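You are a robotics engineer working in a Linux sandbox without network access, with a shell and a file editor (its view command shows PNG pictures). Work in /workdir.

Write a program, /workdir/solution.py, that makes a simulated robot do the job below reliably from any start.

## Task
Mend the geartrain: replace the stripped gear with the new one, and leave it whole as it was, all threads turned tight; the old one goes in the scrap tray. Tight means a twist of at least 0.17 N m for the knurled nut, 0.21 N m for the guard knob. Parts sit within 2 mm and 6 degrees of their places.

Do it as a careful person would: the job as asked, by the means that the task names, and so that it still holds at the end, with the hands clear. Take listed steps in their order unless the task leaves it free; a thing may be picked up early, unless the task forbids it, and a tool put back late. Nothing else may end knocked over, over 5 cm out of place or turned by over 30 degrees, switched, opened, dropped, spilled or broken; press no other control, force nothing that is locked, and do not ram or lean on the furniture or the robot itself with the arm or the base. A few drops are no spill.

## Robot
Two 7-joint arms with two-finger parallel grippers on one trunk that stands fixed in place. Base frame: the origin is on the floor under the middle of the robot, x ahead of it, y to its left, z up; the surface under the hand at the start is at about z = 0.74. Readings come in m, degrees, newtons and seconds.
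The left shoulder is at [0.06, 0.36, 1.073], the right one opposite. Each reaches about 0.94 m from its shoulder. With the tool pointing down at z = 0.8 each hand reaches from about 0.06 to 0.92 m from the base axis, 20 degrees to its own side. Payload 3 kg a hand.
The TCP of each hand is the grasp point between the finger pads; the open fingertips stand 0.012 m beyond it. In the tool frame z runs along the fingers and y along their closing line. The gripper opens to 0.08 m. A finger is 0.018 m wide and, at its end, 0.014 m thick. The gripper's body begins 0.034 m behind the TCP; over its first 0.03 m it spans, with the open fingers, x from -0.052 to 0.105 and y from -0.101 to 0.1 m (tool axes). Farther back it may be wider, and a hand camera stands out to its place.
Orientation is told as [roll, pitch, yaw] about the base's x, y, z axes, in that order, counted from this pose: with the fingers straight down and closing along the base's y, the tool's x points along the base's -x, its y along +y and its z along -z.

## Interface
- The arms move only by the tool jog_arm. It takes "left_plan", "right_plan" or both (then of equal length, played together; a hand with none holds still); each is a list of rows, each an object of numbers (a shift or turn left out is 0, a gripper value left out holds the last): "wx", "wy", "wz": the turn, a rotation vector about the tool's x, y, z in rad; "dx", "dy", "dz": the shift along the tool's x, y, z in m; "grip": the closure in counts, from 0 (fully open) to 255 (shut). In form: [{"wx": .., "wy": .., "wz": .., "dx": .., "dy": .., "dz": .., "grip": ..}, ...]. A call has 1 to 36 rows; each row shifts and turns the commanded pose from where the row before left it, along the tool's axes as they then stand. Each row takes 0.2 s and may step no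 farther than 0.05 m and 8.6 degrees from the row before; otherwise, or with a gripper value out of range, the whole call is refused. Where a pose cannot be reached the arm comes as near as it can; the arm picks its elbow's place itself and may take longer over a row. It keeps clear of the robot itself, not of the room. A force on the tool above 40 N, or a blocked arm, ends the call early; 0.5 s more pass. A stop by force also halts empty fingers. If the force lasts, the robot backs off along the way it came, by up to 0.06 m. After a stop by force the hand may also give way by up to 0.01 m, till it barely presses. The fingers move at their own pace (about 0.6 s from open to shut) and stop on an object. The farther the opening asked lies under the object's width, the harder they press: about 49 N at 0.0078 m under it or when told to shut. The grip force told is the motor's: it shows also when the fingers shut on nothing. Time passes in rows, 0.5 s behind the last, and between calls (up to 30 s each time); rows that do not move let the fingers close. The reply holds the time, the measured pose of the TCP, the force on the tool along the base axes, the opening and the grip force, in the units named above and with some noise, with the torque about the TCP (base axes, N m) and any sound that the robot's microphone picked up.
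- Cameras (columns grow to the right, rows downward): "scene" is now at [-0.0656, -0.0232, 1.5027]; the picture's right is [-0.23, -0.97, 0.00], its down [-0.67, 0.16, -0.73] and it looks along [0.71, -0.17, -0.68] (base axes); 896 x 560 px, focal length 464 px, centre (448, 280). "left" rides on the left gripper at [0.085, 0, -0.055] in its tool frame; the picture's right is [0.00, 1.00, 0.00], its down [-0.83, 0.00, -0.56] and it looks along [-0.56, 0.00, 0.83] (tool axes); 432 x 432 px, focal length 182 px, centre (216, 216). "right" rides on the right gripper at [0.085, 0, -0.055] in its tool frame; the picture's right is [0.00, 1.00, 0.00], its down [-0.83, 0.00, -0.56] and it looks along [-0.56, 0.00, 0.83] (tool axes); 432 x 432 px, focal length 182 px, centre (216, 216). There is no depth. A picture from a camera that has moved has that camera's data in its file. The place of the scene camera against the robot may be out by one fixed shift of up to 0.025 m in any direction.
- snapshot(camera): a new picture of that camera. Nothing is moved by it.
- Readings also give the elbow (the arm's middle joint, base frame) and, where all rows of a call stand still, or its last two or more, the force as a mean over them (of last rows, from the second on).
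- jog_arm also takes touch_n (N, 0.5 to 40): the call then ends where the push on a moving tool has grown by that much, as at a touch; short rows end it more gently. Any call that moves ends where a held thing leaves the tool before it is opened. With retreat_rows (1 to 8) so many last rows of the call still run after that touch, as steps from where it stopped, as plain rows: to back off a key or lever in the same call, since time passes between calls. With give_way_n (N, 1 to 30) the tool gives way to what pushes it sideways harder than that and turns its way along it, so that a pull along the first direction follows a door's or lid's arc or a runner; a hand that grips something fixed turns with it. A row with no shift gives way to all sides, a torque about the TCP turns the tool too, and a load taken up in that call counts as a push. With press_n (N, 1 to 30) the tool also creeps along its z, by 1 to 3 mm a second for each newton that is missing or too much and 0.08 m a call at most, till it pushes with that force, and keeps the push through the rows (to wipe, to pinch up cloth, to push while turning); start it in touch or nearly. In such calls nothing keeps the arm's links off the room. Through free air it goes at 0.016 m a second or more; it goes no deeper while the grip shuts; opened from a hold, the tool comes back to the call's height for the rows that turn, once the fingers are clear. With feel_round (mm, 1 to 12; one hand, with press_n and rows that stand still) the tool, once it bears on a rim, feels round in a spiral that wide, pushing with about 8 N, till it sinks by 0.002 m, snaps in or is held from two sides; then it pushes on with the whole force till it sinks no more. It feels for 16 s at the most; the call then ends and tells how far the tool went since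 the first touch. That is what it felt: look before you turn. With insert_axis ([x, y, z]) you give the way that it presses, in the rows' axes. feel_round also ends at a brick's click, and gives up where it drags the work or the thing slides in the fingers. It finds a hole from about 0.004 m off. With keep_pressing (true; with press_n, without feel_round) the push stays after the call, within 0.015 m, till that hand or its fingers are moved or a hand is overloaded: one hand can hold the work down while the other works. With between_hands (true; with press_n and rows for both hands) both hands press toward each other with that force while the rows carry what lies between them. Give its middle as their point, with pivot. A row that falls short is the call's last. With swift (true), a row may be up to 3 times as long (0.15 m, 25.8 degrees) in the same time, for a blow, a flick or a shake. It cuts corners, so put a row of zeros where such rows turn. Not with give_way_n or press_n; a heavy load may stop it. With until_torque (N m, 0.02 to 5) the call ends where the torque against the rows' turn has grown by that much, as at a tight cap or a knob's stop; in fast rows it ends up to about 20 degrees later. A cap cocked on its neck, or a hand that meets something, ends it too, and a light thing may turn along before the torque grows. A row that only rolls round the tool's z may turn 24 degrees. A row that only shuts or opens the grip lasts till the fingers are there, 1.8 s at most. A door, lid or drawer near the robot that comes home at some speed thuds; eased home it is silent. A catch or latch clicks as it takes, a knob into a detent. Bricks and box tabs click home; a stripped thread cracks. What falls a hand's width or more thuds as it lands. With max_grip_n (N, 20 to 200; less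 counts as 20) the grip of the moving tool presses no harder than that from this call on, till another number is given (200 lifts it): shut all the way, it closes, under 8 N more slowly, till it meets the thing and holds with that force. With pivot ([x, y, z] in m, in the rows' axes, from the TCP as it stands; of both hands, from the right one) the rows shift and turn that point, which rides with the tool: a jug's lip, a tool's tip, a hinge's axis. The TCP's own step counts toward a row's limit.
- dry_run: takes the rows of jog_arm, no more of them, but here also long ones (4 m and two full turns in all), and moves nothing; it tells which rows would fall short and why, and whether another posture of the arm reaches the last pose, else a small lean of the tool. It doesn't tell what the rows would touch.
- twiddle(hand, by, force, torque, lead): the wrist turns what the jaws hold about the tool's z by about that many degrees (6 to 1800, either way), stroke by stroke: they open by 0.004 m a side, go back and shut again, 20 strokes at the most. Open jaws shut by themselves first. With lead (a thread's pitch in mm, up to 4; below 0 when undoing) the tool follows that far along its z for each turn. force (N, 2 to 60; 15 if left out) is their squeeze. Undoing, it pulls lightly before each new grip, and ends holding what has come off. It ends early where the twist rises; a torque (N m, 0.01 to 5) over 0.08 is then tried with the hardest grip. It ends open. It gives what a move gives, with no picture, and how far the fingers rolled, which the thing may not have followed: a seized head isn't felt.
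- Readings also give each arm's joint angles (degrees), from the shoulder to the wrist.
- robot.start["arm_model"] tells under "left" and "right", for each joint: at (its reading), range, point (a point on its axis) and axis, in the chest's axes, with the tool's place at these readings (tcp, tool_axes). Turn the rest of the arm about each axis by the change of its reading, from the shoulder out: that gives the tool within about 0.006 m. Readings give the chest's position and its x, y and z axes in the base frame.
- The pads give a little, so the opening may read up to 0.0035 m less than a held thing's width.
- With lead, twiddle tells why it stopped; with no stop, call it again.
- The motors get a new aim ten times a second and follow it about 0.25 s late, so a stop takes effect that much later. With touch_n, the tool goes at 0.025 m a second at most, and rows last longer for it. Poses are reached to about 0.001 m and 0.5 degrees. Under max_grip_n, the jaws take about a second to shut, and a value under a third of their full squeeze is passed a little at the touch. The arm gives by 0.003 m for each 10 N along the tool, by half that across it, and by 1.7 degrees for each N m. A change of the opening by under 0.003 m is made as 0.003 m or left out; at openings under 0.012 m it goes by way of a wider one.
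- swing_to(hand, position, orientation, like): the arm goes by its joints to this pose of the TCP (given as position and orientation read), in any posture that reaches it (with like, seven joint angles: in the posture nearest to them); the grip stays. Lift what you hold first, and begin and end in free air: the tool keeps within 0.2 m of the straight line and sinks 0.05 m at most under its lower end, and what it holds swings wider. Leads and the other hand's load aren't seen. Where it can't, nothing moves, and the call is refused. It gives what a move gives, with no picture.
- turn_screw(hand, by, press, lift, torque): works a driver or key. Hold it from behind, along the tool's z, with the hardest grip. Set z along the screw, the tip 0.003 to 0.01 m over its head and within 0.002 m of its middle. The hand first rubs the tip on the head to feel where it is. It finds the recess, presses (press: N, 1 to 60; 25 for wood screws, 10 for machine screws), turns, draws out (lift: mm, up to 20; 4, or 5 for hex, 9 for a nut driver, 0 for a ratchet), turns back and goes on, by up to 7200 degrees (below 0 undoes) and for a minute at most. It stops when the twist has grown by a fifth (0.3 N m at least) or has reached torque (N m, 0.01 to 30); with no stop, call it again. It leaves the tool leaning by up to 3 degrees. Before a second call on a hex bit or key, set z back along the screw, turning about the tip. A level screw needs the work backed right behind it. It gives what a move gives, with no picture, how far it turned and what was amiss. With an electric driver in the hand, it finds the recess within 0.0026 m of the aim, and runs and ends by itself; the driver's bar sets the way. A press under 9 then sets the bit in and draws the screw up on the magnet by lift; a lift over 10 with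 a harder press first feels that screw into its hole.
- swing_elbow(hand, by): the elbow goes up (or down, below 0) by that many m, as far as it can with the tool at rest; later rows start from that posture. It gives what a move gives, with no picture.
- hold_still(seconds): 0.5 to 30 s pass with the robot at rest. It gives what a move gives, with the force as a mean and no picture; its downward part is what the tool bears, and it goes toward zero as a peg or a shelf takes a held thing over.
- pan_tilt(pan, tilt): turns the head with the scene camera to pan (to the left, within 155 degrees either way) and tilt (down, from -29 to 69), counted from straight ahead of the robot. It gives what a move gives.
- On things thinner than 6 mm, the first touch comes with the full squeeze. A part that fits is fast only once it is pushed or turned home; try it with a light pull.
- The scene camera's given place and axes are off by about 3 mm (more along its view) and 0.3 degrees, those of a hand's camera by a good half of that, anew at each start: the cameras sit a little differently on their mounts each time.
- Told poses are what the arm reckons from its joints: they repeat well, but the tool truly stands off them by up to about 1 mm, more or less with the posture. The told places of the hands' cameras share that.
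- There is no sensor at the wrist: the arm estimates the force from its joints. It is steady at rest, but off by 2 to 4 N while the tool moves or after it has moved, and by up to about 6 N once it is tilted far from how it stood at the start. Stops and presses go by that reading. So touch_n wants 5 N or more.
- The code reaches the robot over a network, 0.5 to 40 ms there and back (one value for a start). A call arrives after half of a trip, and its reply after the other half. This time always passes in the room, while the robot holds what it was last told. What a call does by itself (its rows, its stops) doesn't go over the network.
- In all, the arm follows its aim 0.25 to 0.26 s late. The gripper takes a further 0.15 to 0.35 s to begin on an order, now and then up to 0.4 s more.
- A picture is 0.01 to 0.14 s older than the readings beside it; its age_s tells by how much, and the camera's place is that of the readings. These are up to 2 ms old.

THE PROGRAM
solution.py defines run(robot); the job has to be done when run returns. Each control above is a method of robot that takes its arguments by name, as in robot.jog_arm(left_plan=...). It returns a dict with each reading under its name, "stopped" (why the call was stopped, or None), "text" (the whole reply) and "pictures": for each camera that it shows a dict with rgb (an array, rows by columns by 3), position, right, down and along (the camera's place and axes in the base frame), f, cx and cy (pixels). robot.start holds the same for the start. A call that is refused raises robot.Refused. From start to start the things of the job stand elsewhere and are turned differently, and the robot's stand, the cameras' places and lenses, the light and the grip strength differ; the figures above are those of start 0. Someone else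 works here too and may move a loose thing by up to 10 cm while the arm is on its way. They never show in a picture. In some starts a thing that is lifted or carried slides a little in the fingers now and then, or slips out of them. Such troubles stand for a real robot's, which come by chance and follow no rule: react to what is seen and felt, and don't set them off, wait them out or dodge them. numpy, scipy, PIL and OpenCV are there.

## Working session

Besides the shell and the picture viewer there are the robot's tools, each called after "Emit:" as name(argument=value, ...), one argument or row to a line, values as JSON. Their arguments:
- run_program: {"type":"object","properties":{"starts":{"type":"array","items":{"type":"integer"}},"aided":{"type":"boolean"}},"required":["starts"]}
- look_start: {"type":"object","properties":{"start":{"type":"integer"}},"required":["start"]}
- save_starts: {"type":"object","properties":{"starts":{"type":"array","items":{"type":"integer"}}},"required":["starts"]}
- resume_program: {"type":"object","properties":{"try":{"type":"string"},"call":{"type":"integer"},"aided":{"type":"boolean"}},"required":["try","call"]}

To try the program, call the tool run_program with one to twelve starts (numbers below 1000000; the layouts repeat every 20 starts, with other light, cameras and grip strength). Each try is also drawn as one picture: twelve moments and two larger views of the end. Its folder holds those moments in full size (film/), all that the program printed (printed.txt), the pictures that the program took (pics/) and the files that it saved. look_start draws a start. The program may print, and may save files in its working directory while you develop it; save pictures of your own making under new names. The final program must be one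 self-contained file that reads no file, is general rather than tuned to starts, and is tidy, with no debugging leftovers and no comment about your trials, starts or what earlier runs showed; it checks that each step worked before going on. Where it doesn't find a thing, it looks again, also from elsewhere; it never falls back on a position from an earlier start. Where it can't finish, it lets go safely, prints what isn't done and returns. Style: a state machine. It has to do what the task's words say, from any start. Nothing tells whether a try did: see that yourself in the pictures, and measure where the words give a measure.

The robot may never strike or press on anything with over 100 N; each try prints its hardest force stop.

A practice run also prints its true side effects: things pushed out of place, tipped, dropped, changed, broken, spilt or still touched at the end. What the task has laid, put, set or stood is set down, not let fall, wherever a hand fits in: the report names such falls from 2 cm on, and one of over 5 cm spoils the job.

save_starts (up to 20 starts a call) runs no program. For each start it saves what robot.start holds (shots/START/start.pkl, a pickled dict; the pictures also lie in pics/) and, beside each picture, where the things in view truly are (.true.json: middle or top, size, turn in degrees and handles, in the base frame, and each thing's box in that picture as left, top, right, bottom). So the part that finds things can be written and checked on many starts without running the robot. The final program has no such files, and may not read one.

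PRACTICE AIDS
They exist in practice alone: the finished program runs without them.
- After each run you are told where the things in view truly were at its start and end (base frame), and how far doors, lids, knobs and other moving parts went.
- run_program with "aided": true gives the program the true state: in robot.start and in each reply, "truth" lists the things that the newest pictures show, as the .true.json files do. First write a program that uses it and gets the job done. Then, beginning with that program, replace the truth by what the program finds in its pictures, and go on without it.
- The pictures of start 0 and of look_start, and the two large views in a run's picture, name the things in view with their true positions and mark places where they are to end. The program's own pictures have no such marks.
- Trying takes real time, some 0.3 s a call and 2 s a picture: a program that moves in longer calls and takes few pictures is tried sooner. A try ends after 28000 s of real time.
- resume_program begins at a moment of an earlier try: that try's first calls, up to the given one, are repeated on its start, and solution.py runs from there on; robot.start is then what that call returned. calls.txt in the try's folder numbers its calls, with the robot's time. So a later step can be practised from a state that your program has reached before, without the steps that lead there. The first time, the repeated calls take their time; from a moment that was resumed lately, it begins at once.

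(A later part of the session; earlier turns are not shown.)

```bash
cd /workdir && sed -n 170,441p part2.py
```

```text
# ------------------------------------------------------------------------------------------------- bench

@dataclass(eq=False)
class Part:
    """A part, its place on the geartrain (home), and where it is now; `foot` counts from the table."""
    name: str
    kind: Kind
    home: np.ndarray
    xy: np.ndarray
    foot: float
    angle: float = 0.0
    mounted: bool = False
    held: bool = False
    rusty: bool = False

    def points(self, table):
        foot = table + self.foot
        if self.kind is GUARD:
            return np.vstack([slab(self.xy, self.angle, GUARD_HALF, foot + GUARD.height),
                              slab(self.xy, self.angle, HANDLE_HALF, foot + HANDLE_TOP)])
        if self.kind is GEAR:
            return np.vstack([disc(self.xy, GEAR.radius, foot + TEETH_TOP), disc(self.xy, GEAR.rim, foot + GEAR.height)])
        return disc(self.xy, self.kind.radius, foot + self.kind.height)

    def pose(self, table):
        axes = Rotation.from_euler('z', self.angle, degrees=True).as_matrix()
        return Pose(np.r_[self.xy, table + self.foot + self.kind.height / 2], axes)

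    def has_colour(self, rgb):
        if self.kind is NUT:
            return yellowness(rgb) > 0.2
        if self.rusty:
            return 0.1 < redness(rgb) < 0.62 and yellowness(rgb) < 0.4
        return abs(redness(rgb)) < 0.15 and abs(yellowness(rgb)) < 0.3

    def fits_ring(self, view, xy, z):
        """Whether the ring at xy can be this part's top face; faint teeth do for a gear that is just where it was."""
        kind = self.kind
        least = 0.12 if self.rusty or distance(xy, self.xy) < 0.003 else 0.25
        if kind is GEAR and find_teeth(view, xy, z - GEAR.height + TEETH_TOP, TEETH)[1] < least:
            return False
        return self.has_colour(view.colour(xy, np.linspace(kind.bore, kind.rim, 7)[2:5], z))

    def fits_pose(self, views, pose):
        """Whether the body that shows in that pose can be this part: the knobs are black, collar and new gear bright."""
        colour, brightness = body_colour(views, self.kind, pose)
        return self.has_colour(colour) and (self.kind is NUT or self.rusty or (brightness < 0.42) == (self.kind is KNOB))


def inside(xy, centre, angle, half):
    return bool(np.all(abs(np.array([unit(angle), unit(angle + 90)]) @ (xy - centre)) < half))


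class Bench:
    """What is known of the table and the things on it."""
    CELL = 0.002

    def __init__(self, knob_places):
        self.table = TABLE_GUESS
        self.parts = []
        self.shafts = []
        self.tray = None
        self.set_posts(knob_places)
        self.cells = grid(self.centre, 0.45, self.CELL)
        self.bare = np.zeros(self.cells.shape[:2], bool)
        self.seen = np.zeros(self.cells.shape[:2], bool)
        self.clutter = np.empty((0, 3))
        self.strays = np.empty((0, 2))

    def set_posts(self, places):
        self.posts = sorted(places, key=lambda xy: xy[1])
        self.centre = np.mean(self.posts, axis=0)
        self.angle = bearing(self.posts[1] - self.posts[0])
        self.facing = self.angle - 90

    def at(self, left, front):
        return placed((left, front), self.centre, self.angle)

    def local(self, xy):
        """How far a place lies to the left and in front of the geartrain's middle."""
        return np.array([unit(self.angle), unit(self.angle + 90)]) @ (xy - self.centre)

    def index(self, xy):
        """The cells in which places lie."""
        steps = np.round((xy - self.cells[0, 0]) / self.CELL).astype(int).clip(0, len(self.cells) - 1)
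        return steps[..., 0], steps[..., 1]

    def by_lane(self, start, goal):
        """Corners of the way for a carried part, which keeps it over bare table as long as can be."""
        if distance(start, goal) < 0.04:
            return [start, goal]
        return [start, self.at(self.local(start)[0], LANE), self.at(self.local(goal)[0], LANE), goal]

    def add_view(self, view):
        bare, seen = bare_table(view, self.cells, self.table)
        self.bare |= bare
        self.seen |= seen

    def finish_map(self):
        """Keep the one large bare patch, and take what stands behind the geartrain for tall."""
        labels, _ = ndimage.label(ndimage.binary_opening(self.bare, iterations=2))
        self.bare = labels == np.bincount(labels.ravel())[1:].argmax() + 1
        by_gear = np.linalg.norm(self.cells - self.parts[-1].xy, axis=-1) < 0.06
        self.bare = ~large_patches(~self.bare, np.where(by_gear, 1800, 15))
        covered = ~self.bare & ((self.cells - self.centre) @ unit(self.facing) > 0.07)
        for xy, radius in [(self.tray[0], 0.09)] + [(part.xy, 0.05) for part in self.parts]:
            covered &= np.linalg.norm(self.cells - xy, axis=-1) > radius
        tops = np.minimum(2 * self.CELL * ndimage.distance_transform_edt(covered), 0.16)
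        self.clutter = np.dstack([self.cells, tops])[::4, ::4][(covered & self.seen)[::4, ::4]]

    def obstacles(self, apart_from=None):
        """Points on top of everything that the hand could meet, apart from one part."""
        table = self.table
        things = [self.clutter + (0, 0, table), slab(self.centre, self.angle, PLATE_HALF, table + PLATE_TOP)]
        things += [disc(post, 0.008, table + POST_TOP) for post in self.posts]
        for xy, count in self.shafts:
            things.append(disc(xy, NUT.radius, table + SEAT[NUT] + NUT.height))
            things.append(disc(xy, (count + 2) * PITCH_RADIUS_PER_TOOTH, table + SEAT[GEAR] + TEETH_TOP))
        things += [disc(part.home, 0.007, table + SHAFT_TOP) for part in self.parts if part.kind is NUT]
        if not self.shafts:
            things.append(slab(self.centre, self.angle, (0.08, 0.03), table + SEAT[NUT] + NUT.height))
        if self.tray:
            box = slab(*self.tray, TRAY_HALF, table + TRAY_TOP)
            things.append(box[[not inside(point[:2], *self.tray, np.subtract(TRAY_HALF, 0.006)) for point in box]])
        things += [part.points(table) for part in self.parts if not part.held and part is not apart_from]
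        return np.vstack(things)

    def highest(self, xy, reach, apart_from):
        """The top of the highest thing within reach of a place."""
        obstacles = self.obstacles(apart_from)
        return np.max(obstacles[np.linalg.norm(obstacles[:, :2] - xy, axis=1) < reach, 2], initial=self.table)

    def safe_heights(self, places, axes, points):
        """For each place and its tool axes, the lowest height at which points that ride on the tool clear everything."""
        tops, obstacles = np.full(self.bare.shape, self.table + TRAY_TOP), self.obstacles()
        np.maximum.at(tops, self.index(obstacles[:, :2]), obstacles[:, 2])
        tops = ndimage.maximum_filter(tops, 17)
        swept = points @ np.transpose(axes, (0, 2, 1))
        return (tops[self.index(swept[..., :2] + places[:, None])] - swept[..., 2]).max(1) + 0.009

    def turning_place(self, xy):
        """The place nearest to xy over which the upright hand can turn all round."""
        left, front = self.local(xy)
        outward = self.at(left, max(front, BACK_LINE + 0.14)) - SHOULDER
        return SHOULDER + outward * min(1.0, (REACH - 0.03) / np.linalg.norm(outward))

    def known_middles(self, apart_from):
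        """Places at which round things other than the given part stand."""
        middles = [part.pose(self.table).centre for part in self.parts if part.kind is not GUARD and part is not apart_from]
        shafts = [xy for xy, _ in self.shafts] or [self.at(left, 0) for left in np.arange(-0.07, 0.07, 0.007)]
        levels = self.table + np.arange(0.024, 0.06, 0.005)
        return np.array(middles + [np.r_[xy, z] for xy in shafts + self.posts for z in levels])

    def tiles(self, place, apart_from):
        """Middles of the cubes round a place in which the middle of a lost part can lie."""
        return np.array([np.r_[xy, z] for xy in grid(place, 2 * TILE, TILE).reshape(-1, 2)
                         for z in np.arange(self.table + 0.012 + PLATE_TOP * inside(xy, self.centre, self.angle, PLATE_HALF),
                                            self.highest(xy, 0.035, apart_from) + 0.04, TILE)])

    def suspects(self, views, part, near):
        """Places where a lost round part may lie: first what newly covers the table, then the things on it."""
        shown = [bare_table(view, self.cells, self.table) for view in views]
        covered = np.sum([seen for _, seen in shown], axis=0) >= 2
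        covered &= self.bare & ~np.any([large_patches(bare, 750) for bare, _ in shown], axis=0)
        loose = [other for other in self.parts if other is not part and not other.mounted]
        covered &= self.room_about([other.points(0) for other in loose] + [slab(*self.tray, TRAY_HALF, 0)]) > 0.008
        self.strays = self.cells[large_patches(ndimage.binary_opening(covered, np.ones((3, 3))), 20)]
        places, left = [], self.strays
        while len(left):
            first = left[np.linalg.norm(left - near, axis=1).argmin()]
            places.append(left[np.linalg.norm(left - first, axis=1) < 0.05].mean(0))
            left = left[np.linalg.norm(left - places[-1], axis=1) > 0.04]
        things = [self.at(aside, 0) for aside in (-0.09, 0, 0.09)] + [self.tray[0]]
        things += [other.xy + aside * unit(other.angle) for other in loose
                   for aside in ((-0.08, 0, 0.08) if other.kind is GUARD else (0,))]
        ranked = [(distance(xy, near) + 0.12 * (k >= len(places)), xy) for k, xy in enumerate(places + things)]
        return [xy for rank, xy in sorted(ranked, key=lambda pair: pair[0]) if rank < 0.3]

    def room_about(self, things, free=None):
        """For each cell, how far it lies from the points of the things, and from cells that are not free."""
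        free = np.ones_like(self.bare) if free is None else free.copy()
        for points in things:
            free[self.index(points[:, :2])] = False
        return ndimage.distance_transform_edt(free) * self.CELL

    def best_yaw(self, part, xy, z, opening, yaws=None):
        """The yaw that leaves the hand most room with its TCP at xy, z, and that room."""
        obstacles = self.obstacles(part)
        reach = np.linalg.norm(obstacles[:, :2] - xy, axis=1)
        obstacles = np.minimum(obstacles[(reach > part.kind.radius + 0.001) & (reach < 0.16)], (np.inf, np.inf, z + 0.06))
        low, high = wrist_range(xy)
        yaws = [yaw for yaw in (np.arange(-180, 240, 5.0) if yaws is None else yaws) if low <= yaw <= high]
        rooms = [min(0.012, clearance(obstacles, np.r_[xy, z], tool_axes(xy, yaw), opening)) if len(obstacles) else 0.012
                 for yaw in yaws]
        return max(zip(yaws, rooms), key=lambda pair: pair[1] - 2e-5 * abs(pair[0] - self.facing - 10))

    def free_spots(self, part, near, taken, margin):
        """Places with that much bare table round the part, from which it can be picked up again: (xy, yaw), nearest first."""
        loose = [other.points(0) for other in self.parts if not other.held and not other.mounted and other is not part]
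        room = self.room_about(loose + [slab(*self.tray, TRAY_HALF, 0), self.strays, *taken], self.bare)
        line = np.linspace(-0.088, 0.088, 9) if part.kind is GUARD else np.zeros(1)
        spots = [self.at(left, front) for left in np.arange(-0.32, 0.25, 0.01) for front in np.arange(0.09, 0.26, 0.005)]
        for spot in sorted(spots, key=lambda xy: distance(xy, near) + 0.2 * (self.local(xy)[1] < LANE + 0.05)):
            if room[self.index(spot + np.outer(line, unit(self.angle)))].min() > margin and not lean_at(spot):
                yaws = [self.angle] if part.kind is GUARD else None
                yaw, gap = self.best_yaw(part, spot, self.table + part.kind.hold, part.kind.width + 0.022, yaws)
                if gap > 0.006:
                    yield spot, yaw

    def free_spot(self, part, near, taken=()):
        for spot in self.free_spots(part, near, taken, 0.039):
            return spot
        raise GiveUp(f'there is no free place for the {part.name}')

    def columns(self, xy, apart_from):
        """The obstacles round xy, with points down their sides, for a hand that comes at a slant."""
        tops = self.obstacles(apart_from)
        reach = np.linalg.norm(tops[:, :2] - xy, axis=1)
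        points = np.vstack([tops[reach < 0.25]] + [tops[reach < 0.08] - depth * UP for depth in np.arange(0.012, 0.1, 0.012)])
        return points[points[:, 2] > self.table]

    def in_reach(self, position, axes, strain):
        """Whether the arm can take the pose without leaning toward what stands behind the geartrain."""
        wrist = position - WRIST_LENGTH * axes[:, 2]
        return (wrist_strain(position[:2], axes) <= strain and distance(wrist, (*SHOULDER, SHOULDER_HEIGHT)) < REACH + 0.01
                and self.local(wrist[:2])[1] > min(-0.08, self.local(position[:2])[1] - 0.01))

    def plan_grip(self, part, pose, failed):
        """A grip (position, axes, width) that clears the things round the part and lets it be stood up best."""
        obstacles = np.vstack([self.columns(pose.centre[:2], part), pose.points(part.kind)])
        choices = []
        for middle, line, width, skew in grips(part.kind, pose, self.facing):
            down = frames_about(line, -UP)[:, 0]
            for pitch in range(-35, 56, 5):
                axes = np.c_[np.cross(line, down), line, down] @ Rotation.from_euler('y', pitch, degrees=True).as_matrix()
                ways = self.in_reach(middle, axes, 35) and releases(part.kind, pose.seen_from(middle - 0.006 * axes[:, 2], axes))
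                if not ways:
                    continue
                cost = ways[0][0] + 0.15 * abs(pitch) + 30 * abs(line[2]) + 0.3 * wrist_strain(middle[:2], axes)
                cost += 300 * max(0.0, skew - 0.08) + 25 * sum(np.trace(axes.T @ other) > 2.9 for other in failed)
                lowest = self.table + 0.001 + depth_below(hand_points(width + GRIP_ROOM), axes)
                for aside, back in itertools.product((0, -0.004, 0.004), (0, 0.004, 0.007, 0.0098)):
                    position = middle + axes @ (aside, 0, -back)
                    if position[2] > lowest:
                        choices.append((cost + 1500 * abs(aside) + 1e5 * back ** 2, position, axes, width))
        best, best_cost = None, np.inf
        for cost, position, axes, width in sorted(choices, key=lambda choice: choice[0]):
            if cost > best_cost:
                break
            room = clearance(obstacles, position, axes, width + GRIP_ROOM, width + 0.002)
            cost += 8000 * max(0.0, 0.005 - room)
            if room > -0.002 and cost < best_cost:
                best, best_cost = (position, axes, width), cost
        if best is None:
            raise GiveUp(f'the {part.name} lies where the fingers cannot get at it')
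        return best

    def plan_release(self, part, held, near, taken):
        """Position and axes with which to let go of a part that lies in the hand as `held`."""
        for (_, slant, height), margin in itertools.product(releases(part.kind, held), (0.065, 0.039)):
            for spot, _ in itertools.islice(self.free_spots(part, near, taken, margin), 0, 60, 6):
                obstacles, choices = self.columns(spot, part), []
                for yaw in self.angle + np.arange(-180, 180, 15):
                    axes = tool_axes(spot, yaw, slant)
                    position = np.r_[spot - (axes @ held.centre)[:2], self.table + height]
                    in_line = part.kind is not GUARD or abs((axes @ held.axes)[:2, 0] @ unit(self.facing)) < 0.14
                    if in_line and self.in_reach(position, axes, 0):
                        choices.append((clearance(obstacles, position, axes, FULL_OPENING), position, axes))
                room, position, axes = max(choices, key=lambda choice: choice[0], default=(0, None, None))
                if room > 0.008:
                    return position, axes
        raise GiveUp(f'there is no room to stand the {part.name} up')
```

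```bash
cd /workdir && sed -n 1,380p part3.py
```

```text
# ----------------------------------------------------------------------------------------- state machine

class State(Enum):
    SURVEY = auto()
    MAP = auto()
    MEASURE = auto()
    NEXT = auto()
    IDENTIFY = auto()
    FETCH = auto()
    SEARCH = auto()
    SEIZE = auto()
    STAND = auto()
    UNSCREW = auto()
    PICK = auto()
    PARK = auto()
    SCRAP = auto()
    FIT = auto()
    TIGHTEN = auto()
    RECOVER = auto()
    INSPECT = auto()
    DONE = auto()


ERRANDS = [('right knob', State.PARK), ('left knob', State.PARK), ('guard', State.PARK), ('nut', State.PARK),
           ('collar', State.PARK), ('stripped gear', State.SCRAP), ('new gear', State.FIT), ('collar', State.FIT),
           ('nut', State.FIT), ('guard', State.FIT), ('right knob', State.FIT), ('left knob', State.FIT)]
MOST_TROUBLES = 14
SURE_SCORE, LEAST_SCORE = 0.8, 0.62
TIGHT_TORQUE = {NUT: 0.27, KNOB: 0.33}  # N m: what counts as tight, and a margin for the arm's estimate


class Job:
    """Each state is a method that does one step, checks it, and names the next state."""

    def __init__(self, robot):
        self.robot = robot
        self.arm = Arm(robot)
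        self.mount, self.white = np.zeros(6), np.ones(3)
        self.bench = None
        self.errands = list(ERRANDS)
        self.part = None
        self.troubles = 0
        self.blocked_spots = []
        self.guard_spot = None
        self.mesh_angle = 0.0
        self.in_hand = None
        self.offset, self.turn = np.zeros(3), 0.0
        self.turned = 0.0
        self.pose, self.grasp, self.askew = None, None, False
        self.top_side = UP
        self.failed_grips, self.false_places = [], []

    def run(self):
        state = State.SURVEY
        try:
            while state is not State.DONE:
                try:
                    state = getattr(self, state.name.lower())()
                except (Trouble, self.robot.Refused) as trouble:
                    state = self.after(trouble, state)
        except Exception as reason:
            self.stand_down()
            left = ', '.join(f'{goal.name.lower()} the {name}' for name, goal in self.errands)
            print(f'Stopped, because {reason}. Not done: {left or "the last check"}.')
        else:
            print('The geartrain is mended and the stripped gear is in the scrap tray.')

    def after(self, trouble, state):
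        """The state to go on with after a trouble."""
        subject = f'the {self.part.name}' if self.part else 'the geartrain'
        print(f'{state.name.capitalize()} {subject}: {trouble}.')
        if isinstance(trouble, Dropped):
            self.part.held, self.part.xy, self.part.foot, self.top_side = False, self.arm.position[:2], 0.0, UP
        self.count_trouble()
        return State.RECOVER if self.part else state

    def count_trouble(self):
        self.troubles += 1
        if self.troubles > MOST_TROUBLES:
            raise GiveUp('the trouble does not end')

    # -- looking and moving

    def named(self, name):
        return next((part for part in self.bench.parts if part.name == name), None)

    def look(self, rows=ROWS_ABOVE_FINGERS):
        return View(self.arm.picture(), self.mount, self.white, rows)

    def top(self, part, foot=None):
        return self.bench.table + (part.foot if foot is None else foot) + part.kind.height

    def grip_height(self, part, foot=None):
        return self.bench.table + (part.foot if foot is None else foot) + part.kind.hold

    def travel(self, xy, yaw, z=0.0, slant=UPRIGHT, headroom=0.0):
        """Go over the things on the table to xy, no higher than need be, and end at z or the lowest safe height."""
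        arm, bench = self.arm, self.bench
        loaded = bool(self.part and self.part.held)
        corners = np.array(bench.by_lane(arm.aim[:2], xy) if loaded else [arm.aim[:2], xy])
        lengths = np.r_[0, np.linalg.norm(np.diff(corners, axis=0), axis=1).cumsum()]
        first, last = np.r_[arm.yaw, arm.slant], np.r_[yaw, slant]
        count = int(max(lengths[-1] / 0.015, distance(first, last) / 7.5)) + 2
        places = np.column_stack([np.interp(np.linspace(0, lengths[-1], count), lengths, axis) for axis in corners.T])
        turns = np.linspace(first, last, count)
        points = np.vstack([hand_points(arm.opening)] + ([self.grasp.points(self.part.kind)] if loaded else []))
        axes = [tool_axes(place, turn[0], turn[1:]) for place, turn in zip(places, turns)]
        safe = bench.safe_heights(places, axes, points) + headroom
        heights = np.maximum(ndimage.maximum_filter1d(safe, 3), 0 if loaded else np.linspace(arm.aim[2], z, count))
        heights = (heights - 0.012 * abs(np.subtract.outer(np.arange(count), np.arange(count)))).max(axis=1)
        heights[0] = max(heights[0], arm.aim[2])
        arm.follow([*np.c_[places, heights, turns], np.r_[xy, max(z, safe[-1]), last]])

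    def look_over(self, xy, height, turn=0.0):
        """A view from over a place; the way there leaves room for a lost part that lies on top of something."""
        self.travel(xy, np.clip(self.bench.facing + turn, *wrist_range(xy)), self.bench.table + height, headroom=0.02)
        return self.look()

    def look_round(self, xy, height, count):
        """Views of a place from all the sides that the wrist allows."""
        bench = self.bench
        place = bench.turning_place(xy)
        yaws = np.linspace(*wrist_range(place), count)
        height += min(distance(place, xy) / 2, 0.04)
        return [self.look_over(place - 0.02 * unit(yaw), height, yaw - bench.facing)
                for yaw in (yaws if self.arm.yaw < yaws.mean() else yaws[::-1])]

    def ring_near(self, view, kind, xy, z, reach=0.008, least=0.3):
        rings = find_rings(view, kind, xy, z, reach, least)
        return fit_ring(view, kind, rings[0][1], z) if rings else None

    def spot_part(self, view, part, reach):
        """The best sighting (score, xy) of an upright, loose part within reach of where it was, or None."""
        z = self.top(part)
        others = [view.on_level(view.pixel(np.r_[other.xy, self.top(other)]), z)
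                  for other in self.bench.parts if other is not part and other.kind is not GUARD]
        for score, xy in find_rings(view, part.kind, part.xy, z, reach):
            if all(distance(other, xy) > 0.008 for other in others) and part.fits_ring(view, xy, z):
                return score, fit_ring(view, part.kind, xy, z)
        return None

    def sight(self, part):
        """Look at the loose part under the hand and note exactly where it is; tell whether it shows."""
        if part.kind is GUARD:
            found = fit_guard(self.look(), part.xy, part.angle, self.top(part))
            if found:
                part.xy, part.angle = found[:2]
            return bool(found)
        view = self.look(ROWS_ABOVE_PALM)
        found = self.spot_part(view, part, 0.02)
        if found:
            part.xy = found[1]
            if part.kind is GEAR:
                part.angle = find_teeth(view, part.xy, self.bench.table + part.foot + TEETH_TOP, TEETH)[0]
        return bool(found)

    def likely_places(self, near):
        """Look down on the table round `near`, note what has been moved there, and tell where the lost part may be."""
        bench, part, guard = self.bench, self.part, self.named('guard')
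        views = self.look_round(near, 0.21, 3)
        for view in views:
            self.note_tray(view, near)
        if part is guard:
            return [middle for middle, _ in yellow_patches(views, near, bench.table + 0.03)]
        for view in views:
            found = not guard.mounted and find_box(view, yellowness, 0.2, GUARD_HALF, near, self.top(guard), 0.006)
            if found:
                guard.xy, guard.angle = found
        return bench.suspects(views, part, near)

    def examine(self, place):
        """Look closely at a place; give the poses in which the lost part seems to lie there."""
        bench, part = self.bench, self.part
        if part.kind is GUARD:
            views, z = self.look_round(place, 0.19, 4), bench.table + 0.03
            return [find_guard_pose(views, np.r_[middle, z], angle) for middle, angle in yellow_patches(views, place, z)[:1]]
        views = self.look_round(place, max(0.075, bench.highest(place, 0.06, part) - bench.table + 0.055), 4)
        known = np.vstack([bench.known_middles(part), *self.false_places])
        poses = find_round_poses(views, part.kind, bench.tiles(place, part), known, bench.table)
        return [pose for pose in poses if bench.local(pose.centre[:2])[1] > BACK_LINE and part.fits_pose(views, pose)]

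    def find_part(self):
        """The pose of the lost part: a sure one at once, a doubtful one only when its surroundings show no better."""
        def merit(pose):
            return pose.score + 0.08 * pose.flat - 0.2 * distance(pose.centre[:2], part.xy)

        bench, part = self.bench, self.part
        left, front = bench.local(part.xy)
        areas = [bench.at(left, np.clip(front, 0.03, 0.16))] + [bench.at(aside, 0.08) for aside in (-0.36, -0.18, 0, 0.18)]
        examined, poses = [], []
        for area in sorted(areas, key=lambda xy: distance(xy, areas[0])):
            for place in self.likely_places(area):
                if bench.local(place)[1] > BACK_LINE and all(distance(place, other) > 0.025 for other in examined):
                    examined.append(place)
                    poses = sorted(poses + self.examine(place), key=merit, reverse=True)
                    if poses and merit(poses[0]) > SURE_SCORE:
                        return poses[0]
            if poses and merit(poses[0]) > LEAST_SCORE:
                return poses[0]
        raise GiveUp(f'the {part.name} is nowhere to be seen')

    def viewpoints(self, near):
        """Places and hand turns to look from: first round `near`, then all along the table."""
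        bench = self.bench
        left, front = bench.local(near)
        close = [(bench.at(left + aside, max(front, -0.02)), turn) for aside, turn in ((0, 0), (-0.09, 50), (0.09, -40))]
        far = [(bench.at(aside, ahead), 0) for ahead in (0.1, -0.02) for aside in (-0.38, -0.19, 0, 0.17)]
        return close + sorted(far, key=lambda viewpoint: distance(viewpoint[0], near))

    def find_tray(self, near):
        for xy, turn in self.viewpoints(near):
            if self.note_tray(self.look_over(xy - 0.03 * unit(bearing(xy - SHOULDER)), 0.2, turn), near):
                return
        raise GiveUp('the scrap tray is nowhere to be seen')

    def note_tray(self, view, near):
        tray = find_box(view, redness, 0.65, TRAY_HALF, near, self.bench.table + TRAY_TOP, 0.009)
        self.bench.tray = tray or self.bench.tray
        return bool(tray)

    # -- holding a part

    def seen_in_hand(self):
        """How the held part shows in the hand, as lengths that change when it slides; None if it does not show."""
        arm, part = self.arm, self.part
        view = self.look(ROWS_ABOVE_FINGERS if part.kind is GUARD else ROWS_ABOVE_PALM)
        expected = arm.position + arm.axes @ (0, 0, part.kind.hold - part.kind.height)
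        if part.kind is GUARD:
            found = fit_guard(view, expected[:2], arm.yaw, expected[2])
            return found and np.array([(found[0] - expected[:2]) @ unit(arm.yaw), found[2]])
        xy = self.ring_near(view, part.kind, expected[:2], expected[2], 0.014, least=0.2)
        return None if xy is None else np.array([(xy - expected[:2]) @ unit(arm.yaw), 0.0])

    def take_hold(self):
        """Note that the part is in the hand, and how it sits there."""
        arm, part = self.arm, self.part
        arm.load_width = arm.opening
        part.held, part.mounted, self.askew = True, False, False
        self.grasp = part.pose(self.bench.table).seen_from(arm.position, arm.axes)
        self.offset = np.r_[(part.xy - arm.position[:2]) @ unit(arm.yaw), 0, 0]
        self.turn = wrap(part.angle - arm.yaw, 180)

    def check_hold(self):
        now = self.seen_in_hand()
        if self.in_hand is not None and (self.troubles < 3 if now is None else abs(now - self.in_hand).max() > 0.002):
            raise Trouble('it slid in the fingers')

    def let_go(self, xy, foot, wider=0.012):
        arm, part = self.arm, self.part
        arm.open(part.kind.width + wider)
        arm.adopt()
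        part.held, part.xy, part.foot, part.angle = False, xy, foot, arm.yaw + self.turn
        arm.move(arm.aim[:2], arm.aim[2] + 0.03, step=0.01)

    def centre_on(self, part):
        """Bring the open fingers back round a part on its thread."""
        if distance(self.arm.aim, np.r_[part.home, self.grip_height(part)]) > 0.0007:
            self.arm.shift(part.home, self.grip_height(part))

    def finish_errand(self):
        self.errands.pop(0)
        self.part, self.troubles, self.top_side = None, 0, UP
        self.failed_grips, self.false_places = [], []
        return State.NEXT

    # -- states

    def survey(self):
        """Find the geartrain: roughly with the head, then by its two knobs with the hand."""
        arm = self.arm
        arm.rest_left_hand()
        for pan in (None, 0, -30, 25):
            if pan is not None:
                self.robot.pan_tilt(pan=pan, tilt=45)
            scene = View(self.robot.snapshot(camera='scene')['pictures']['scene'])
            scene.white = balanced(scene, (0.65, -0.1), 0.2, TABLE_GUESS)
            for guess in geartrain_guesses(scene, TABLE_GUESS):
                for back, aside in ((0.09, 0.0), (0.04, -0.06)):
                    arm.move(guess - (back, -aside), TABLE_GUESS + 0.26, 0, step=0.04)
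                    view = self.look()
                    z = TABLE_GUESS + SEAT[KNOB] + KNOB.height
                    rings = find_rings(view, KNOB, guess, z, 0.16, least=0.35)
                    pairs = [(a[0] + b[0], a[1], b[1]) for k, a in enumerate(rings) for b in rings[:k]
                             if abs(distance(a[1], b[1]) - 2 * POST_OFFSET) < 0.01]
                    if pairs:
                        self.bench = Bench(max(pairs, key=lambda pair: pair[0])[1:])
                        self.white = balanced(view, self.bench.at(0, 0.1), 0.2, TABLE_GUESS)
                        return State.MAP
        raise GiveUp('the geartrain is nowhere to be seen')

    def map(self):
        """Find the tray, the new gear and the free parts of the table."""
        bench = self.bench
        bench.parts = [Part(name, KNOB, post, post, SEAT[KNOB], mounted=True)
                       for name, post in zip(('right knob', 'left knob'), bench.posts)]
        bench.parts.append(Part('guard', GUARD, bench.centre, bench.centre, SEAT[GUARD], bench.angle, mounted=True))
        gear = Part('new gear', GEAR, None, bench.centre, 0.0)
        sightings = []
        for left, front in ((0, 0.09), (0.17, 0.07), (-0.2, 0.07), (-0.36, 0.03), (-0.17, -0.02), (0.15, -0.02)):
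            gear.xy = bench.at(left, front)
            view = self.look_over(gear.xy, 0.25)
            bench.add_view(view)
            self.note_tray(view, gear.xy)
            sightings += filter(None, [self.spot_part(view, gear, 0.22)])
            if left < 0 and sightings:
                break
        if not sightings:
            raise GiveUp('the new gear is nowhere to be seen')
        _, gear.xy = max(sightings, key=lambda sighting: sighting[0])
        bench.parts.append(gear)
        if not bench.tray:
            self.find_tray(bench.at(0.25, 0))
        bench.finish_map()
        return State.MEASURE

    def measure(self):
        """Feel the height of the table; fix the posts and the camera's mount from views of the knobs."""
        arm, bench = self.arm, self.bench
        right, left, guard = bench.parts[:3]
        spot, yaw = bench.free_spot(right, bench.at(0.08, 0.1))
        self.travel(spot, yaw)
        arm.open(0.02)
        touches = []
        while len(touches) < 2 or abs(touches[-1] - touches[-2]) > 0.001:
            if len(touches) == 5:
                raise Trouble('the table could not be felt')
            arm.feel_down(min(touches, default=TABLE_GUESS + FINGER_TIP) - 0.001, touch_n=6, step=0.0006)
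            touches.append(arm.position[2])
            arm.move(spot, arm.aim[2] + 0.005)
        bench.table = np.mean(touches[-2:]) - FINGER_TIP
        arm.move(spot, bench.table + 0.06)
        arm.open(0.06)

        z, sightings = self.top(right), []
        for number, knob in ((1, left), (0, right)):
            low, high = wrist_range(knob.xy)
            close = self.grip_height(knob) + 0.03
            poses = [(knob.xy + 0.02 * unit(bench.facing), bench.facing, close + 0.07)]
            poses += [(knob.xy, yaw, close) for yaw in (high, (low + high) / 2, low)]
            for xy, yaw, height in poses:
                self.travel(xy, yaw, height)
                view = self.look(ROWS_ABOVE_PALM)
                found = self.ring_near(view, KNOB, knob.xy, z, 0.018)
                if found is not None:
                    sightings.append((view.picture, number, view.pixel(np.r_[found, z])))
        if len(sightings) < 6:
            raise Trouble('the knobs did not show well')
        self.mount, posts = calibrate(sightings, bench.posts, z)
        bench.set_posts(posts)
        for part, home in zip((right, left, guard), (*bench.posts, bench.centre)):
            part.home = part.xy = home
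        guard.angle = bench.angle
        self.guard_spot = bench.free_spot(guard, bench.at(0, PARKING_ROW))[0]
        return State.NEXT

    def next(self):
        if not self.errands:
            return State.INSPECT
        self.part = self.named(self.errands[0][0])
        return State.FETCH if self.part else State.IDENTIFY

    def identify(self):
        """With the guard off, find the shafts, and which of them bears the rusty, stripped gear."""
        bench = self.bench
        z = bench.table + SEAT[NUT] + NUT.height
        view = self.look_over(bench.centre + 0.01 * self.troubles * unit(bench.facing), 0.14)
        nuts = [fit_ring(view, NUT, xy, z) for _, xy in find_rings(view, NUT, bench.centre, z, 0.08, least=0.35)
                if abs(bench.local(xy)[1]) < 0.005]
        rust = [redness(view.colour(xy, (0.017, 0.019), bench.table + SEAT[GEAR] + TEETH_TOP)) for xy in nuts]
        if len(nuts) != 3 or max(rust) < 0.12:
            raise Trouble('the stripped gear did not show')
        rough = nuts.pop(int(np.argmax(rust)))
        sightings = []
        low, high = wrist_range(rough)
        for yaw in (low + 180, low + 90, low):
            self.travel(rough, yaw, z + 0.032)
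            sightings.append(self.ring_near(self.look(ROWS_ABOVE_PALM), NUT, rough, z, 0.004))
        shaft = np.mean([xy for xy in sightings if xy is not None] or [rough], axis=0)
```

```bash
cd /workdir && sed -n 380,738p part3.py
```

```text
        shaft = np.mean([xy for xy in sightings if xy is not None] or [rough], axis=0)
        bench.shafts = [(xy, 2 * round((distance(xy, rough) / PITCH_RADIUS_PER_TOOTH - TEETH) / 2)) for xy in nuts]
        bench.parts += [Part(name, kind, shaft, shaft, SEAT[kind], mounted=True, rusty=kind is GEAR)
                        for name, kind in (('nut', NUT), ('collar', COLLAR), ('stripped gear', GEAR))]
        self.named('new gear').home = shaft
        return State.NEXT

    def fetch(self):
        """While the hand is still empty, look at where a gear is to go."""
        part = self.part
        if part.rusty:
            self.find_tray(self.bench.tray[0])
        elif part.kind is GEAR:
            self.read_mesh()
        return State.UNSCREW if part.mounted and part.kind in (NUT, KNOB) else State.PICK

    def read_mesh(self):
        """Work out from the teeth of the two neighbours how the new gear has to be turned."""
        bench, home = self.bench, self.part.home
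        view = self.look_over(home + 0.03 * unit(bench.facing), 0.12)
        wave = 0
        for xy, count in bench.shafts:
            tooth, plain = find_teeth(view, xy, bench.table + SEAT[GEAR] + TEETH_TOP, count)
            toward = bearing(xy - home)
            wave += plain * np.exp(1j * np.radians(180 - (tooth - toward - 180) * count + toward * TEETH))
        self.mesh_angle = np.degrees(np.angle(wave)) / TEETH

    def search(self):
        """Find a part that is not where it was, and choose how to take it from where it lies."""
        bench, part = self.bench, self.part
        kind = part.kind
        self.arm.open(FULL_OPENING)
        pose = self.find_part()
        alike_both_ways = len(kind.drums) == 1
        self.pose = pose = pose.flipped() if alike_both_ways and pose.axes[:, 2] @ self.top_side < 0 else pose
        part.xy, part.angle = pose.centre[:2], bearing(pose.axes[:, 0])
        part.foot = pose.centre[2] - kind.height / 2 - bench.table
        bench.strays = bench.strays[np.linalg.norm(bench.strays - part.xy, axis=1) > kind.radius + 0.025]
        if part.rusty and part.foot < TRAY_TOP - 0.003 and inside(part.xy, *bench.tray, np.subtract(TRAY_HALF, 0.015)):
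            return self.finish_errand()
        if pose.tilt < 12 and self.troubles % 4 != 3:
            play = 0.007 if kind is GUARD else 0.003
            if kind not in (NUT, KNOB) and distance(part.xy, part.home) < 0.004 and abs(part.foot - SEAT[kind]) < play:
                part.xy, part.foot, part.angle, part.mounted = part.home, SEAT[kind], bench.angle, True
                return State.FETCH
            if abs(part.foot) < play:
                part.foot = 0.0
                if self.pick_yaw(part)[1] > 0.002:
                    return State.PICK
        return State.SEIZE

    def seize(self):
        """Take a part that lies askew or in a tight corner, with the hand slanted as need be."""
        arm, part = self.arm, self.part
        position, axes, width = self.bench.plan_grip(part, self.pose, self.failed_grips)
        self.failed_grips.append(axes)
        start = position - 0.025 * axes[:, 2]
        yaw, slant = attitude(position[:2], axes)
        arm.open(width + GRIP_ROOM)
        self.travel(start[:2], yaw, self.pose.points(part.kind)[:, 2].max() + 0.04, slant)
        arm.move(start[:2], start[2], step=0.005, touch_n=12)
        arm.shift(position[:2], position[2], step=0.003, touch_n=9)
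        if distance(arm.position, position) > 0.004:
            raise Trouble('the fingers do not get round it')
        arm.shut()
        if not (0.001 if part.kind is GUARD else 0.005) < arm.opening < width + 0.005:
            self.doubt_pose('the fingers did not close on it')
        self.grasp, arm.load_width = self.pose.seen_from(arm.position, arm.axes), arm.opening
        if arm.shift(arm.aim[:2], arm.aim[2] + 0.025, touch_n=15):
            self.doubt_pose('it is caught')
        part.held = self.askew = True
        self.failed_grips.pop()
        return State.STAND

    def doubt_pose(self, trouble):
        """Raise the trouble; unless the part showed plainly, something else was taken for it."""
        if self.pose.score < SURE_SCORE:
            self.false_places.append(self.pose.centre)
        raise Trouble(trouble)

    def stand(self):
        """Set the seized part down on a roomy place, as upright as the hand allows, to be looked at anew."""
        arm, bench, part = self.arm, self.bench, self.part
        near = bench.at(bench.local(arm.aim[:2])[0], LANE + 0.06)
        position, axes = bench.plan_release(part, self.grasp, near, self.blocked_spots)
        spot, (yaw, slant) = position[:2], attitude(position[:2], axes)
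        self.blocked_spots.append(disc(spot, 0.001, 0))
        self.travel(spot, yaw, slant=slant)
        self.blocked_spots.pop()
        for _ in range(3):
            if arm.feel_down(position[2] + 0.002, touch_n=9) < 0.003:
                break
        arm.open(arm.opening + 0.016)
        arm.adopt()
        part.held, part.xy, part.foot, self.top_side = False, spot, 0.0, axes @ self.grasp.axes[:, 2]
        arm.move(spot, arm.aim[2] + 0.06, step=0.01)
        self.count_trouble()
        return State.SEARCH

    def unscrew(self):
        arm, part = self.arm, self.part
        low, high = wrist_range(part.home)
        opening, thread_end = part.kind.width + 0.011, SEAT[part.kind] + THREAD_LENGTH
        self.travel(part.home, low, self.grip_height(part) + 0.03)
        arm.open(opening)
        arm.move(part.home, self.grip_height(part), step=0.005, touch_n=15)
        for _ in range(16):
            arm.play([grip_row(0)] + twist_rows(low - high))
            if abs(arm.opening - part.kind.width) > 0.003:
                raise Trouble('it is not between the fingers')
            part.foot = min(thread_end, part.foot + (high - low) / 360 * THREAD_PITCH)
            if part.foot > thread_end - THREAD_PITCH and arm.comes_along(0.0036):
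                arm.adopt()
                self.take_hold()
                return self.lift_off(0.008)
            arm.open(opening)
            arm.roll_to(low)
            self.centre_on(part)
        raise Trouble('it does not come off its thread')

    def pick_opening(self, part):
        return part.kind.width + (0.012 if part.mounted else 0.022)

    def pick_yaw(self, part):
        """The yaw with which to take an upright part, and the room that it leaves the hand."""
        yaws = wrap(part.angle, 180) + np.array([-180, 0, 180]) if part.kind is GUARD else None
        return self.bench.best_yaw(part, part.xy, self.grip_height(part), self.pick_opening(part), yaws)

    def pick(self):
        """Take a part that is not screwed on; a loose one is watched until the fingers are just above it."""
        arm, part = self.arm, self.part
        kind, z = part.kind, self.grip_height(part)
        arm.open(self.pick_opening(part))
        self.travel(part.xy, self.pick_yaw(part)[0], z + 0.05)
        if not part.mounted:
            for _ in range(5):
                before = part.xy
                if not self.sight(part):
                    raise Trouble('it is not where it was')
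                yaw, room = self.pick_yaw(part)
                if room <= 0:
                    raise Trouble('there is no room for the upright hand')
                if distance(before, part.xy) > 0.004 or abs(yaw - arm.yaw) > 20:
                    self.travel(part.xy, yaw, z + 0.05)
                elif arm.aim[2] > z + 0.035 or distance(before, part.xy) > 0.0015:
                    arm.move(part.xy, z + 0.028, yaw, step=0.005, touch_n=12)
                else:
                    break
            else:
                raise Trouble('it does not keep still')
        arm.move(part.xy, z, step=0.005, touch_n=12)
        arm.shut()
        if abs(arm.opening - kind.width) > 0.0018:
            raise Trouble('the fingers did not close on it')
        rise = {GEAR: 0.028, COLLAR: 0.022, GUARD: 0.019}[kind] if part.mounted else 0.006
        self.take_hold()
        return self.lift_off(rise)

    def lift_off(self, rise):
        """Draw the gripped part straight up, and go on to what the errand wants done with it."""
        arm = self.arm
        self.in_hand = self.seen_in_hand()
        if arm.shift(arm.aim[:2], arm.aim[2] + rise):
            raise Trouble('it is caught')
        return self.errands[0][1]

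    def park(self):
        """Set the held part down on a free place."""
        arm, bench, part = self.arm, self.bench, self.part
        taken = list(self.blocked_spots)
        if part.kind is not GUARD and self.named('guard').mounted:
            taken.append(slab(self.guard_spot, bench.angle, GUARD_HALF, 0))
        near = self.guard_spot if part.kind is GUARD else bench.at(bench.local(arm.aim[:2])[0], PARKING_ROW)
        spot, yaw = bench.free_spot(part, near, taken)
        self.travel(spot, yaw)
        z = self.grip_height(part, 0.0)
        gap = arm.feel_down(z)
        if gap > 0.003:
            gap = arm.feel_down(z)
        if gap > 0.004 + 0.006 * self.troubles:
            self.blocked_spots.append(disc(spot, 0.015, 0))
            raise Trouble('something lies where it was to be set down')
        self.let_go(spot, 0.0, wider=0.022)
        if not self.sight(part):
            raise Trouble('it is not where it was set down')
        return self.finish_errand() if self.errands[0][1] is State.PARK else State.FETCH

    def scrap(self):
        """Set the stripped gear down in the tray."""
        arm, bench, part = self.arm, self.bench, self.part
        centre, angle = bench.tray
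        under_hand = centre - GEAR.hold * lean_at(centre) * unit(bearing(centre - SHOULDER))
        choices = []
        for nudge in ((0, 0), (-1, 0), (1, 0), (0, -0.6), (0, 0.6)):
            xy = placed(0.012 * np.array(nudge), under_hand, angle)
            z = self.grip_height(part, TRAY_FLOOR) + GEAR.radius * np.sin(lean_at(xy))
            yaw, room = bench.best_yaw(part, xy, z, GEAR.width + 0.01)
            choices.append((min(room, 0.006) - 0.001 * any(nudge), xy, z, yaw))
        _, xy, z, yaw = max(choices, key=lambda choice: choice[0])
        self.travel(xy, yaw)
        if arm.feel_down(z) > 0.004 and arm.feel_down(z) > 0.008:
            raise Trouble('it did not reach the floor of the tray')
        self.let_go(centre, TRAY_FLOOR, wider=0.01)
        if not self.is_scrapped():
            raise Trouble('it does not show in the tray')
        return self.finish_errand()

    def is_scrapped(self):
        """Whether the stripped gear shows in the tray, where the tray stands now."""
        bench, gear = self.bench, self.named('stripped gear')
        for height, turn in ((0.13, 20), (0.17, -20), (0.15, 60)):
            view = self.look_over(bench.tray[0], height, turn)
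            if not self.note_tray(view, bench.tray[0]):
                self.find_tray(bench.tray[0])
            found = self.ring_near(view, GEAR, bench.tray[0], self.top(gear, TRAY_FLOOR), 0.04)
            if found is not None and inside(found, *bench.tray, np.subtract(TRAY_HALF, 0.02)):
                gear.xy = found
                return True
        return False

    def fit(self):
        """Lower the held part onto its shaft or posts."""
        arm, bench, part = self.arm, self.bench, self.part
        kind = part.kind
        threaded = kind in (NUT, KNOB)
        z = self.grip_height(part, SEAT[kind] + THREAD_LENGTH * threaded)
        if threaded:
            yaw = wrist_range(part.home)[1]
        elif kind is GUARD:
            yaw = bench.angle
        else:
            yaws = self.mesh_angle - self.turn + np.arange(-20, 21) * 360 / TEETH if kind is GEAR else None
            yaw = bench.best_yaw(part, part.home, z, kind.width + 0.012, yaws)[0]
        xy = part.home - self.offset[0] * unit(yaw)
        tip = POST_TOP if kind in (GUARD, KNOB) else SHAFT_TOP
        self.travel(xy, yaw)
        arm.move(xy, self.grip_height(part, tip + 0.007))
        self.check_hold()
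        for _ in range(4):
            gap = arm.feel_down(z)
            if gap < -0.0035 and kind is NUT:
                self.grasp, self.askew = self.grasp.flipped(), True
                raise Trouble('it slides over its thread, so it has to be turned over')
            if gap > 0.0013 and kind is GEAR and gap < TEETH_TOP + 0.003:
                arm.play(self.rocking_rows(), press_n=5)
            elif gap > 0.0013:
                arm.play([row()] * 2, press_n=9, feel_round=4)
            if arm.position[2] - z < 0.003:
                break
        else:
            raise Trouble('it does not go down to its seat')
        if threaded:
            return self.start_thread()
        self.let_go(part.home, SEAT[kind])
        part.mounted = True
        return self.finish_errand()

    @staticmethod
    def rocking_rows():
        rock = row(turn=(0, 0, np.radians(2)))
        back = row(turn=(0, 0, np.radians(-2)))
        return [rock] * 4 + [back] * 8 + [rock] * 4

    def start_thread(self):
        """Turn the part under light pressure until a pull shows that the thread holds it."""
        arm, part = self.arm, self.part
        low, high = wrist_range(part.home)
        for _ in range(3):
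            arm.play([{**step, 'dz': 0.0} for step in twist_rows(arm.yaw - low)], press_n=6)
            if not arm.comes_along(0.004):
                arm.open(part.kind.width + 0.011)
                arm.adopt()
                part.held, part.mounted, part.xy, part.foot = False, True, part.home, SEAT[part.kind] + THREAD_LENGTH
                self.turned = high - low
                return State.TIGHTEN
            arm.move(part.home - self.offset[0] * unit(high), arm.aim[2] + 0.004, high)
            arm.feel_down(self.grip_height(part, SEAT[part.kind] + THREAD_LENGTH))
            arm.play([row()] * 2, press_n=9, feel_round=4)
        raise Trouble('its thread does not take')

    def tighten(self):
        """Run the part down its thread stroke by stroke, until it stands a firm twist."""
        arm, part = self.arm, self.part
        kind = part.kind
        low, high = wrist_range(part.home)
        whole = 360 * THREAD_LENGTH / THREAD_PITCH
        while True:
            if self.turned > whole + 900:
                raise Trouble('it does not get tight')
            arm.open(kind.width + 0.011)
            arm.roll_to(high)
            part.foot = SEAT[kind] + THREAD_LENGTH * max(0.0, 1 - self.turned / whole)
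            self.centre_on(part)
            rows = twist_rows(high - low - 30)
            if self.turned < whole - 700:
                arm.play([grip_row(0)] + twist_rows(high - low))
                self.turned += high - arm.yaw
                continue
            arm.shut()
            stopped = arm.play(rows, until_torque=TIGHT_TORQUE[kind])
            self.turned += max(high - arm.yaw, 45)
            if stopped and self.stands_twist():
                break
        self.let_go(part.home, SEAT[kind])
        if not self.sits_home(part):
            raise Trouble('it is tight, but not down on its seat')
        return self.finish_errand()

    def stands_twist(self):
        """Whether two slow twists in a row, each from a fresh grip, reach the torque at once."""
        arm, part = self.arm, self.part
        for _ in range(2):
            arm.open(part.kind.width + 0.011)
            arm.adopt()
            arm.shut()
            if not arm.play([row(turn=(0, 0, np.radians(2.5)))] * 8, until_torque=TIGHT_TORQUE[part.kind]):
                return False
        return True

    def sits_home(self, part):
        found = self.ring_near(self.look(ROWS_ABOVE_PALM), part.kind, part.home, self.top(part, SEAT[part.kind]))
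        return found is not None and distance(found, part.home) < 0.002

    def recover(self):
        """Get the hand free after a trouble, and take the errand up from where the part now is."""
        arm, part = self.arm, self.part
        arm.adopt()
        if arm.squeezing and not part.held:
            arm.open(arm.opening + 0.012)
        arm.shift(arm.aim[:2], arm.aim[2] + 0.025)
        if part.held:
            return State.STAND if self.askew else State.PARK
        return State.FETCH if part.mounted else State.SEARCH

    def inspect(self):
        """Look over the finished work, and take the hand away."""
        bench = self.bench
        view = self.look_over(bench.centre, 0.19)
        for knob in bench.parts[:2]:
            if self.ring_near(view, KNOB, knob.home, self.top(knob), 0.003) is None:
                raise Trouble(f'the {knob.name} does not show in its place')
        self.arm.move(bench.at(0, 0.12), bench.table + 0.27)
        return State.DONE

    def stand_down(self):
        """Set down what the hand holds, and lift the hand clear."""
        arm = self.arm
        try:
            arm.adopt()
            if self.part and self.part.held:
                arm.feel_down(self.grip_height(self.part, 0.0))
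            arm.open(arm.opening + 0.012)
            arm.shift(arm.aim[:2], max(arm.aim[2], TABLE_GUESS + 0.2), step=0.015)
        except (Trouble, self.robot.Refused) as trouble:
            print(f'While standing down: {trouble}.')


def run(robot):
    Job(robot).run()
```

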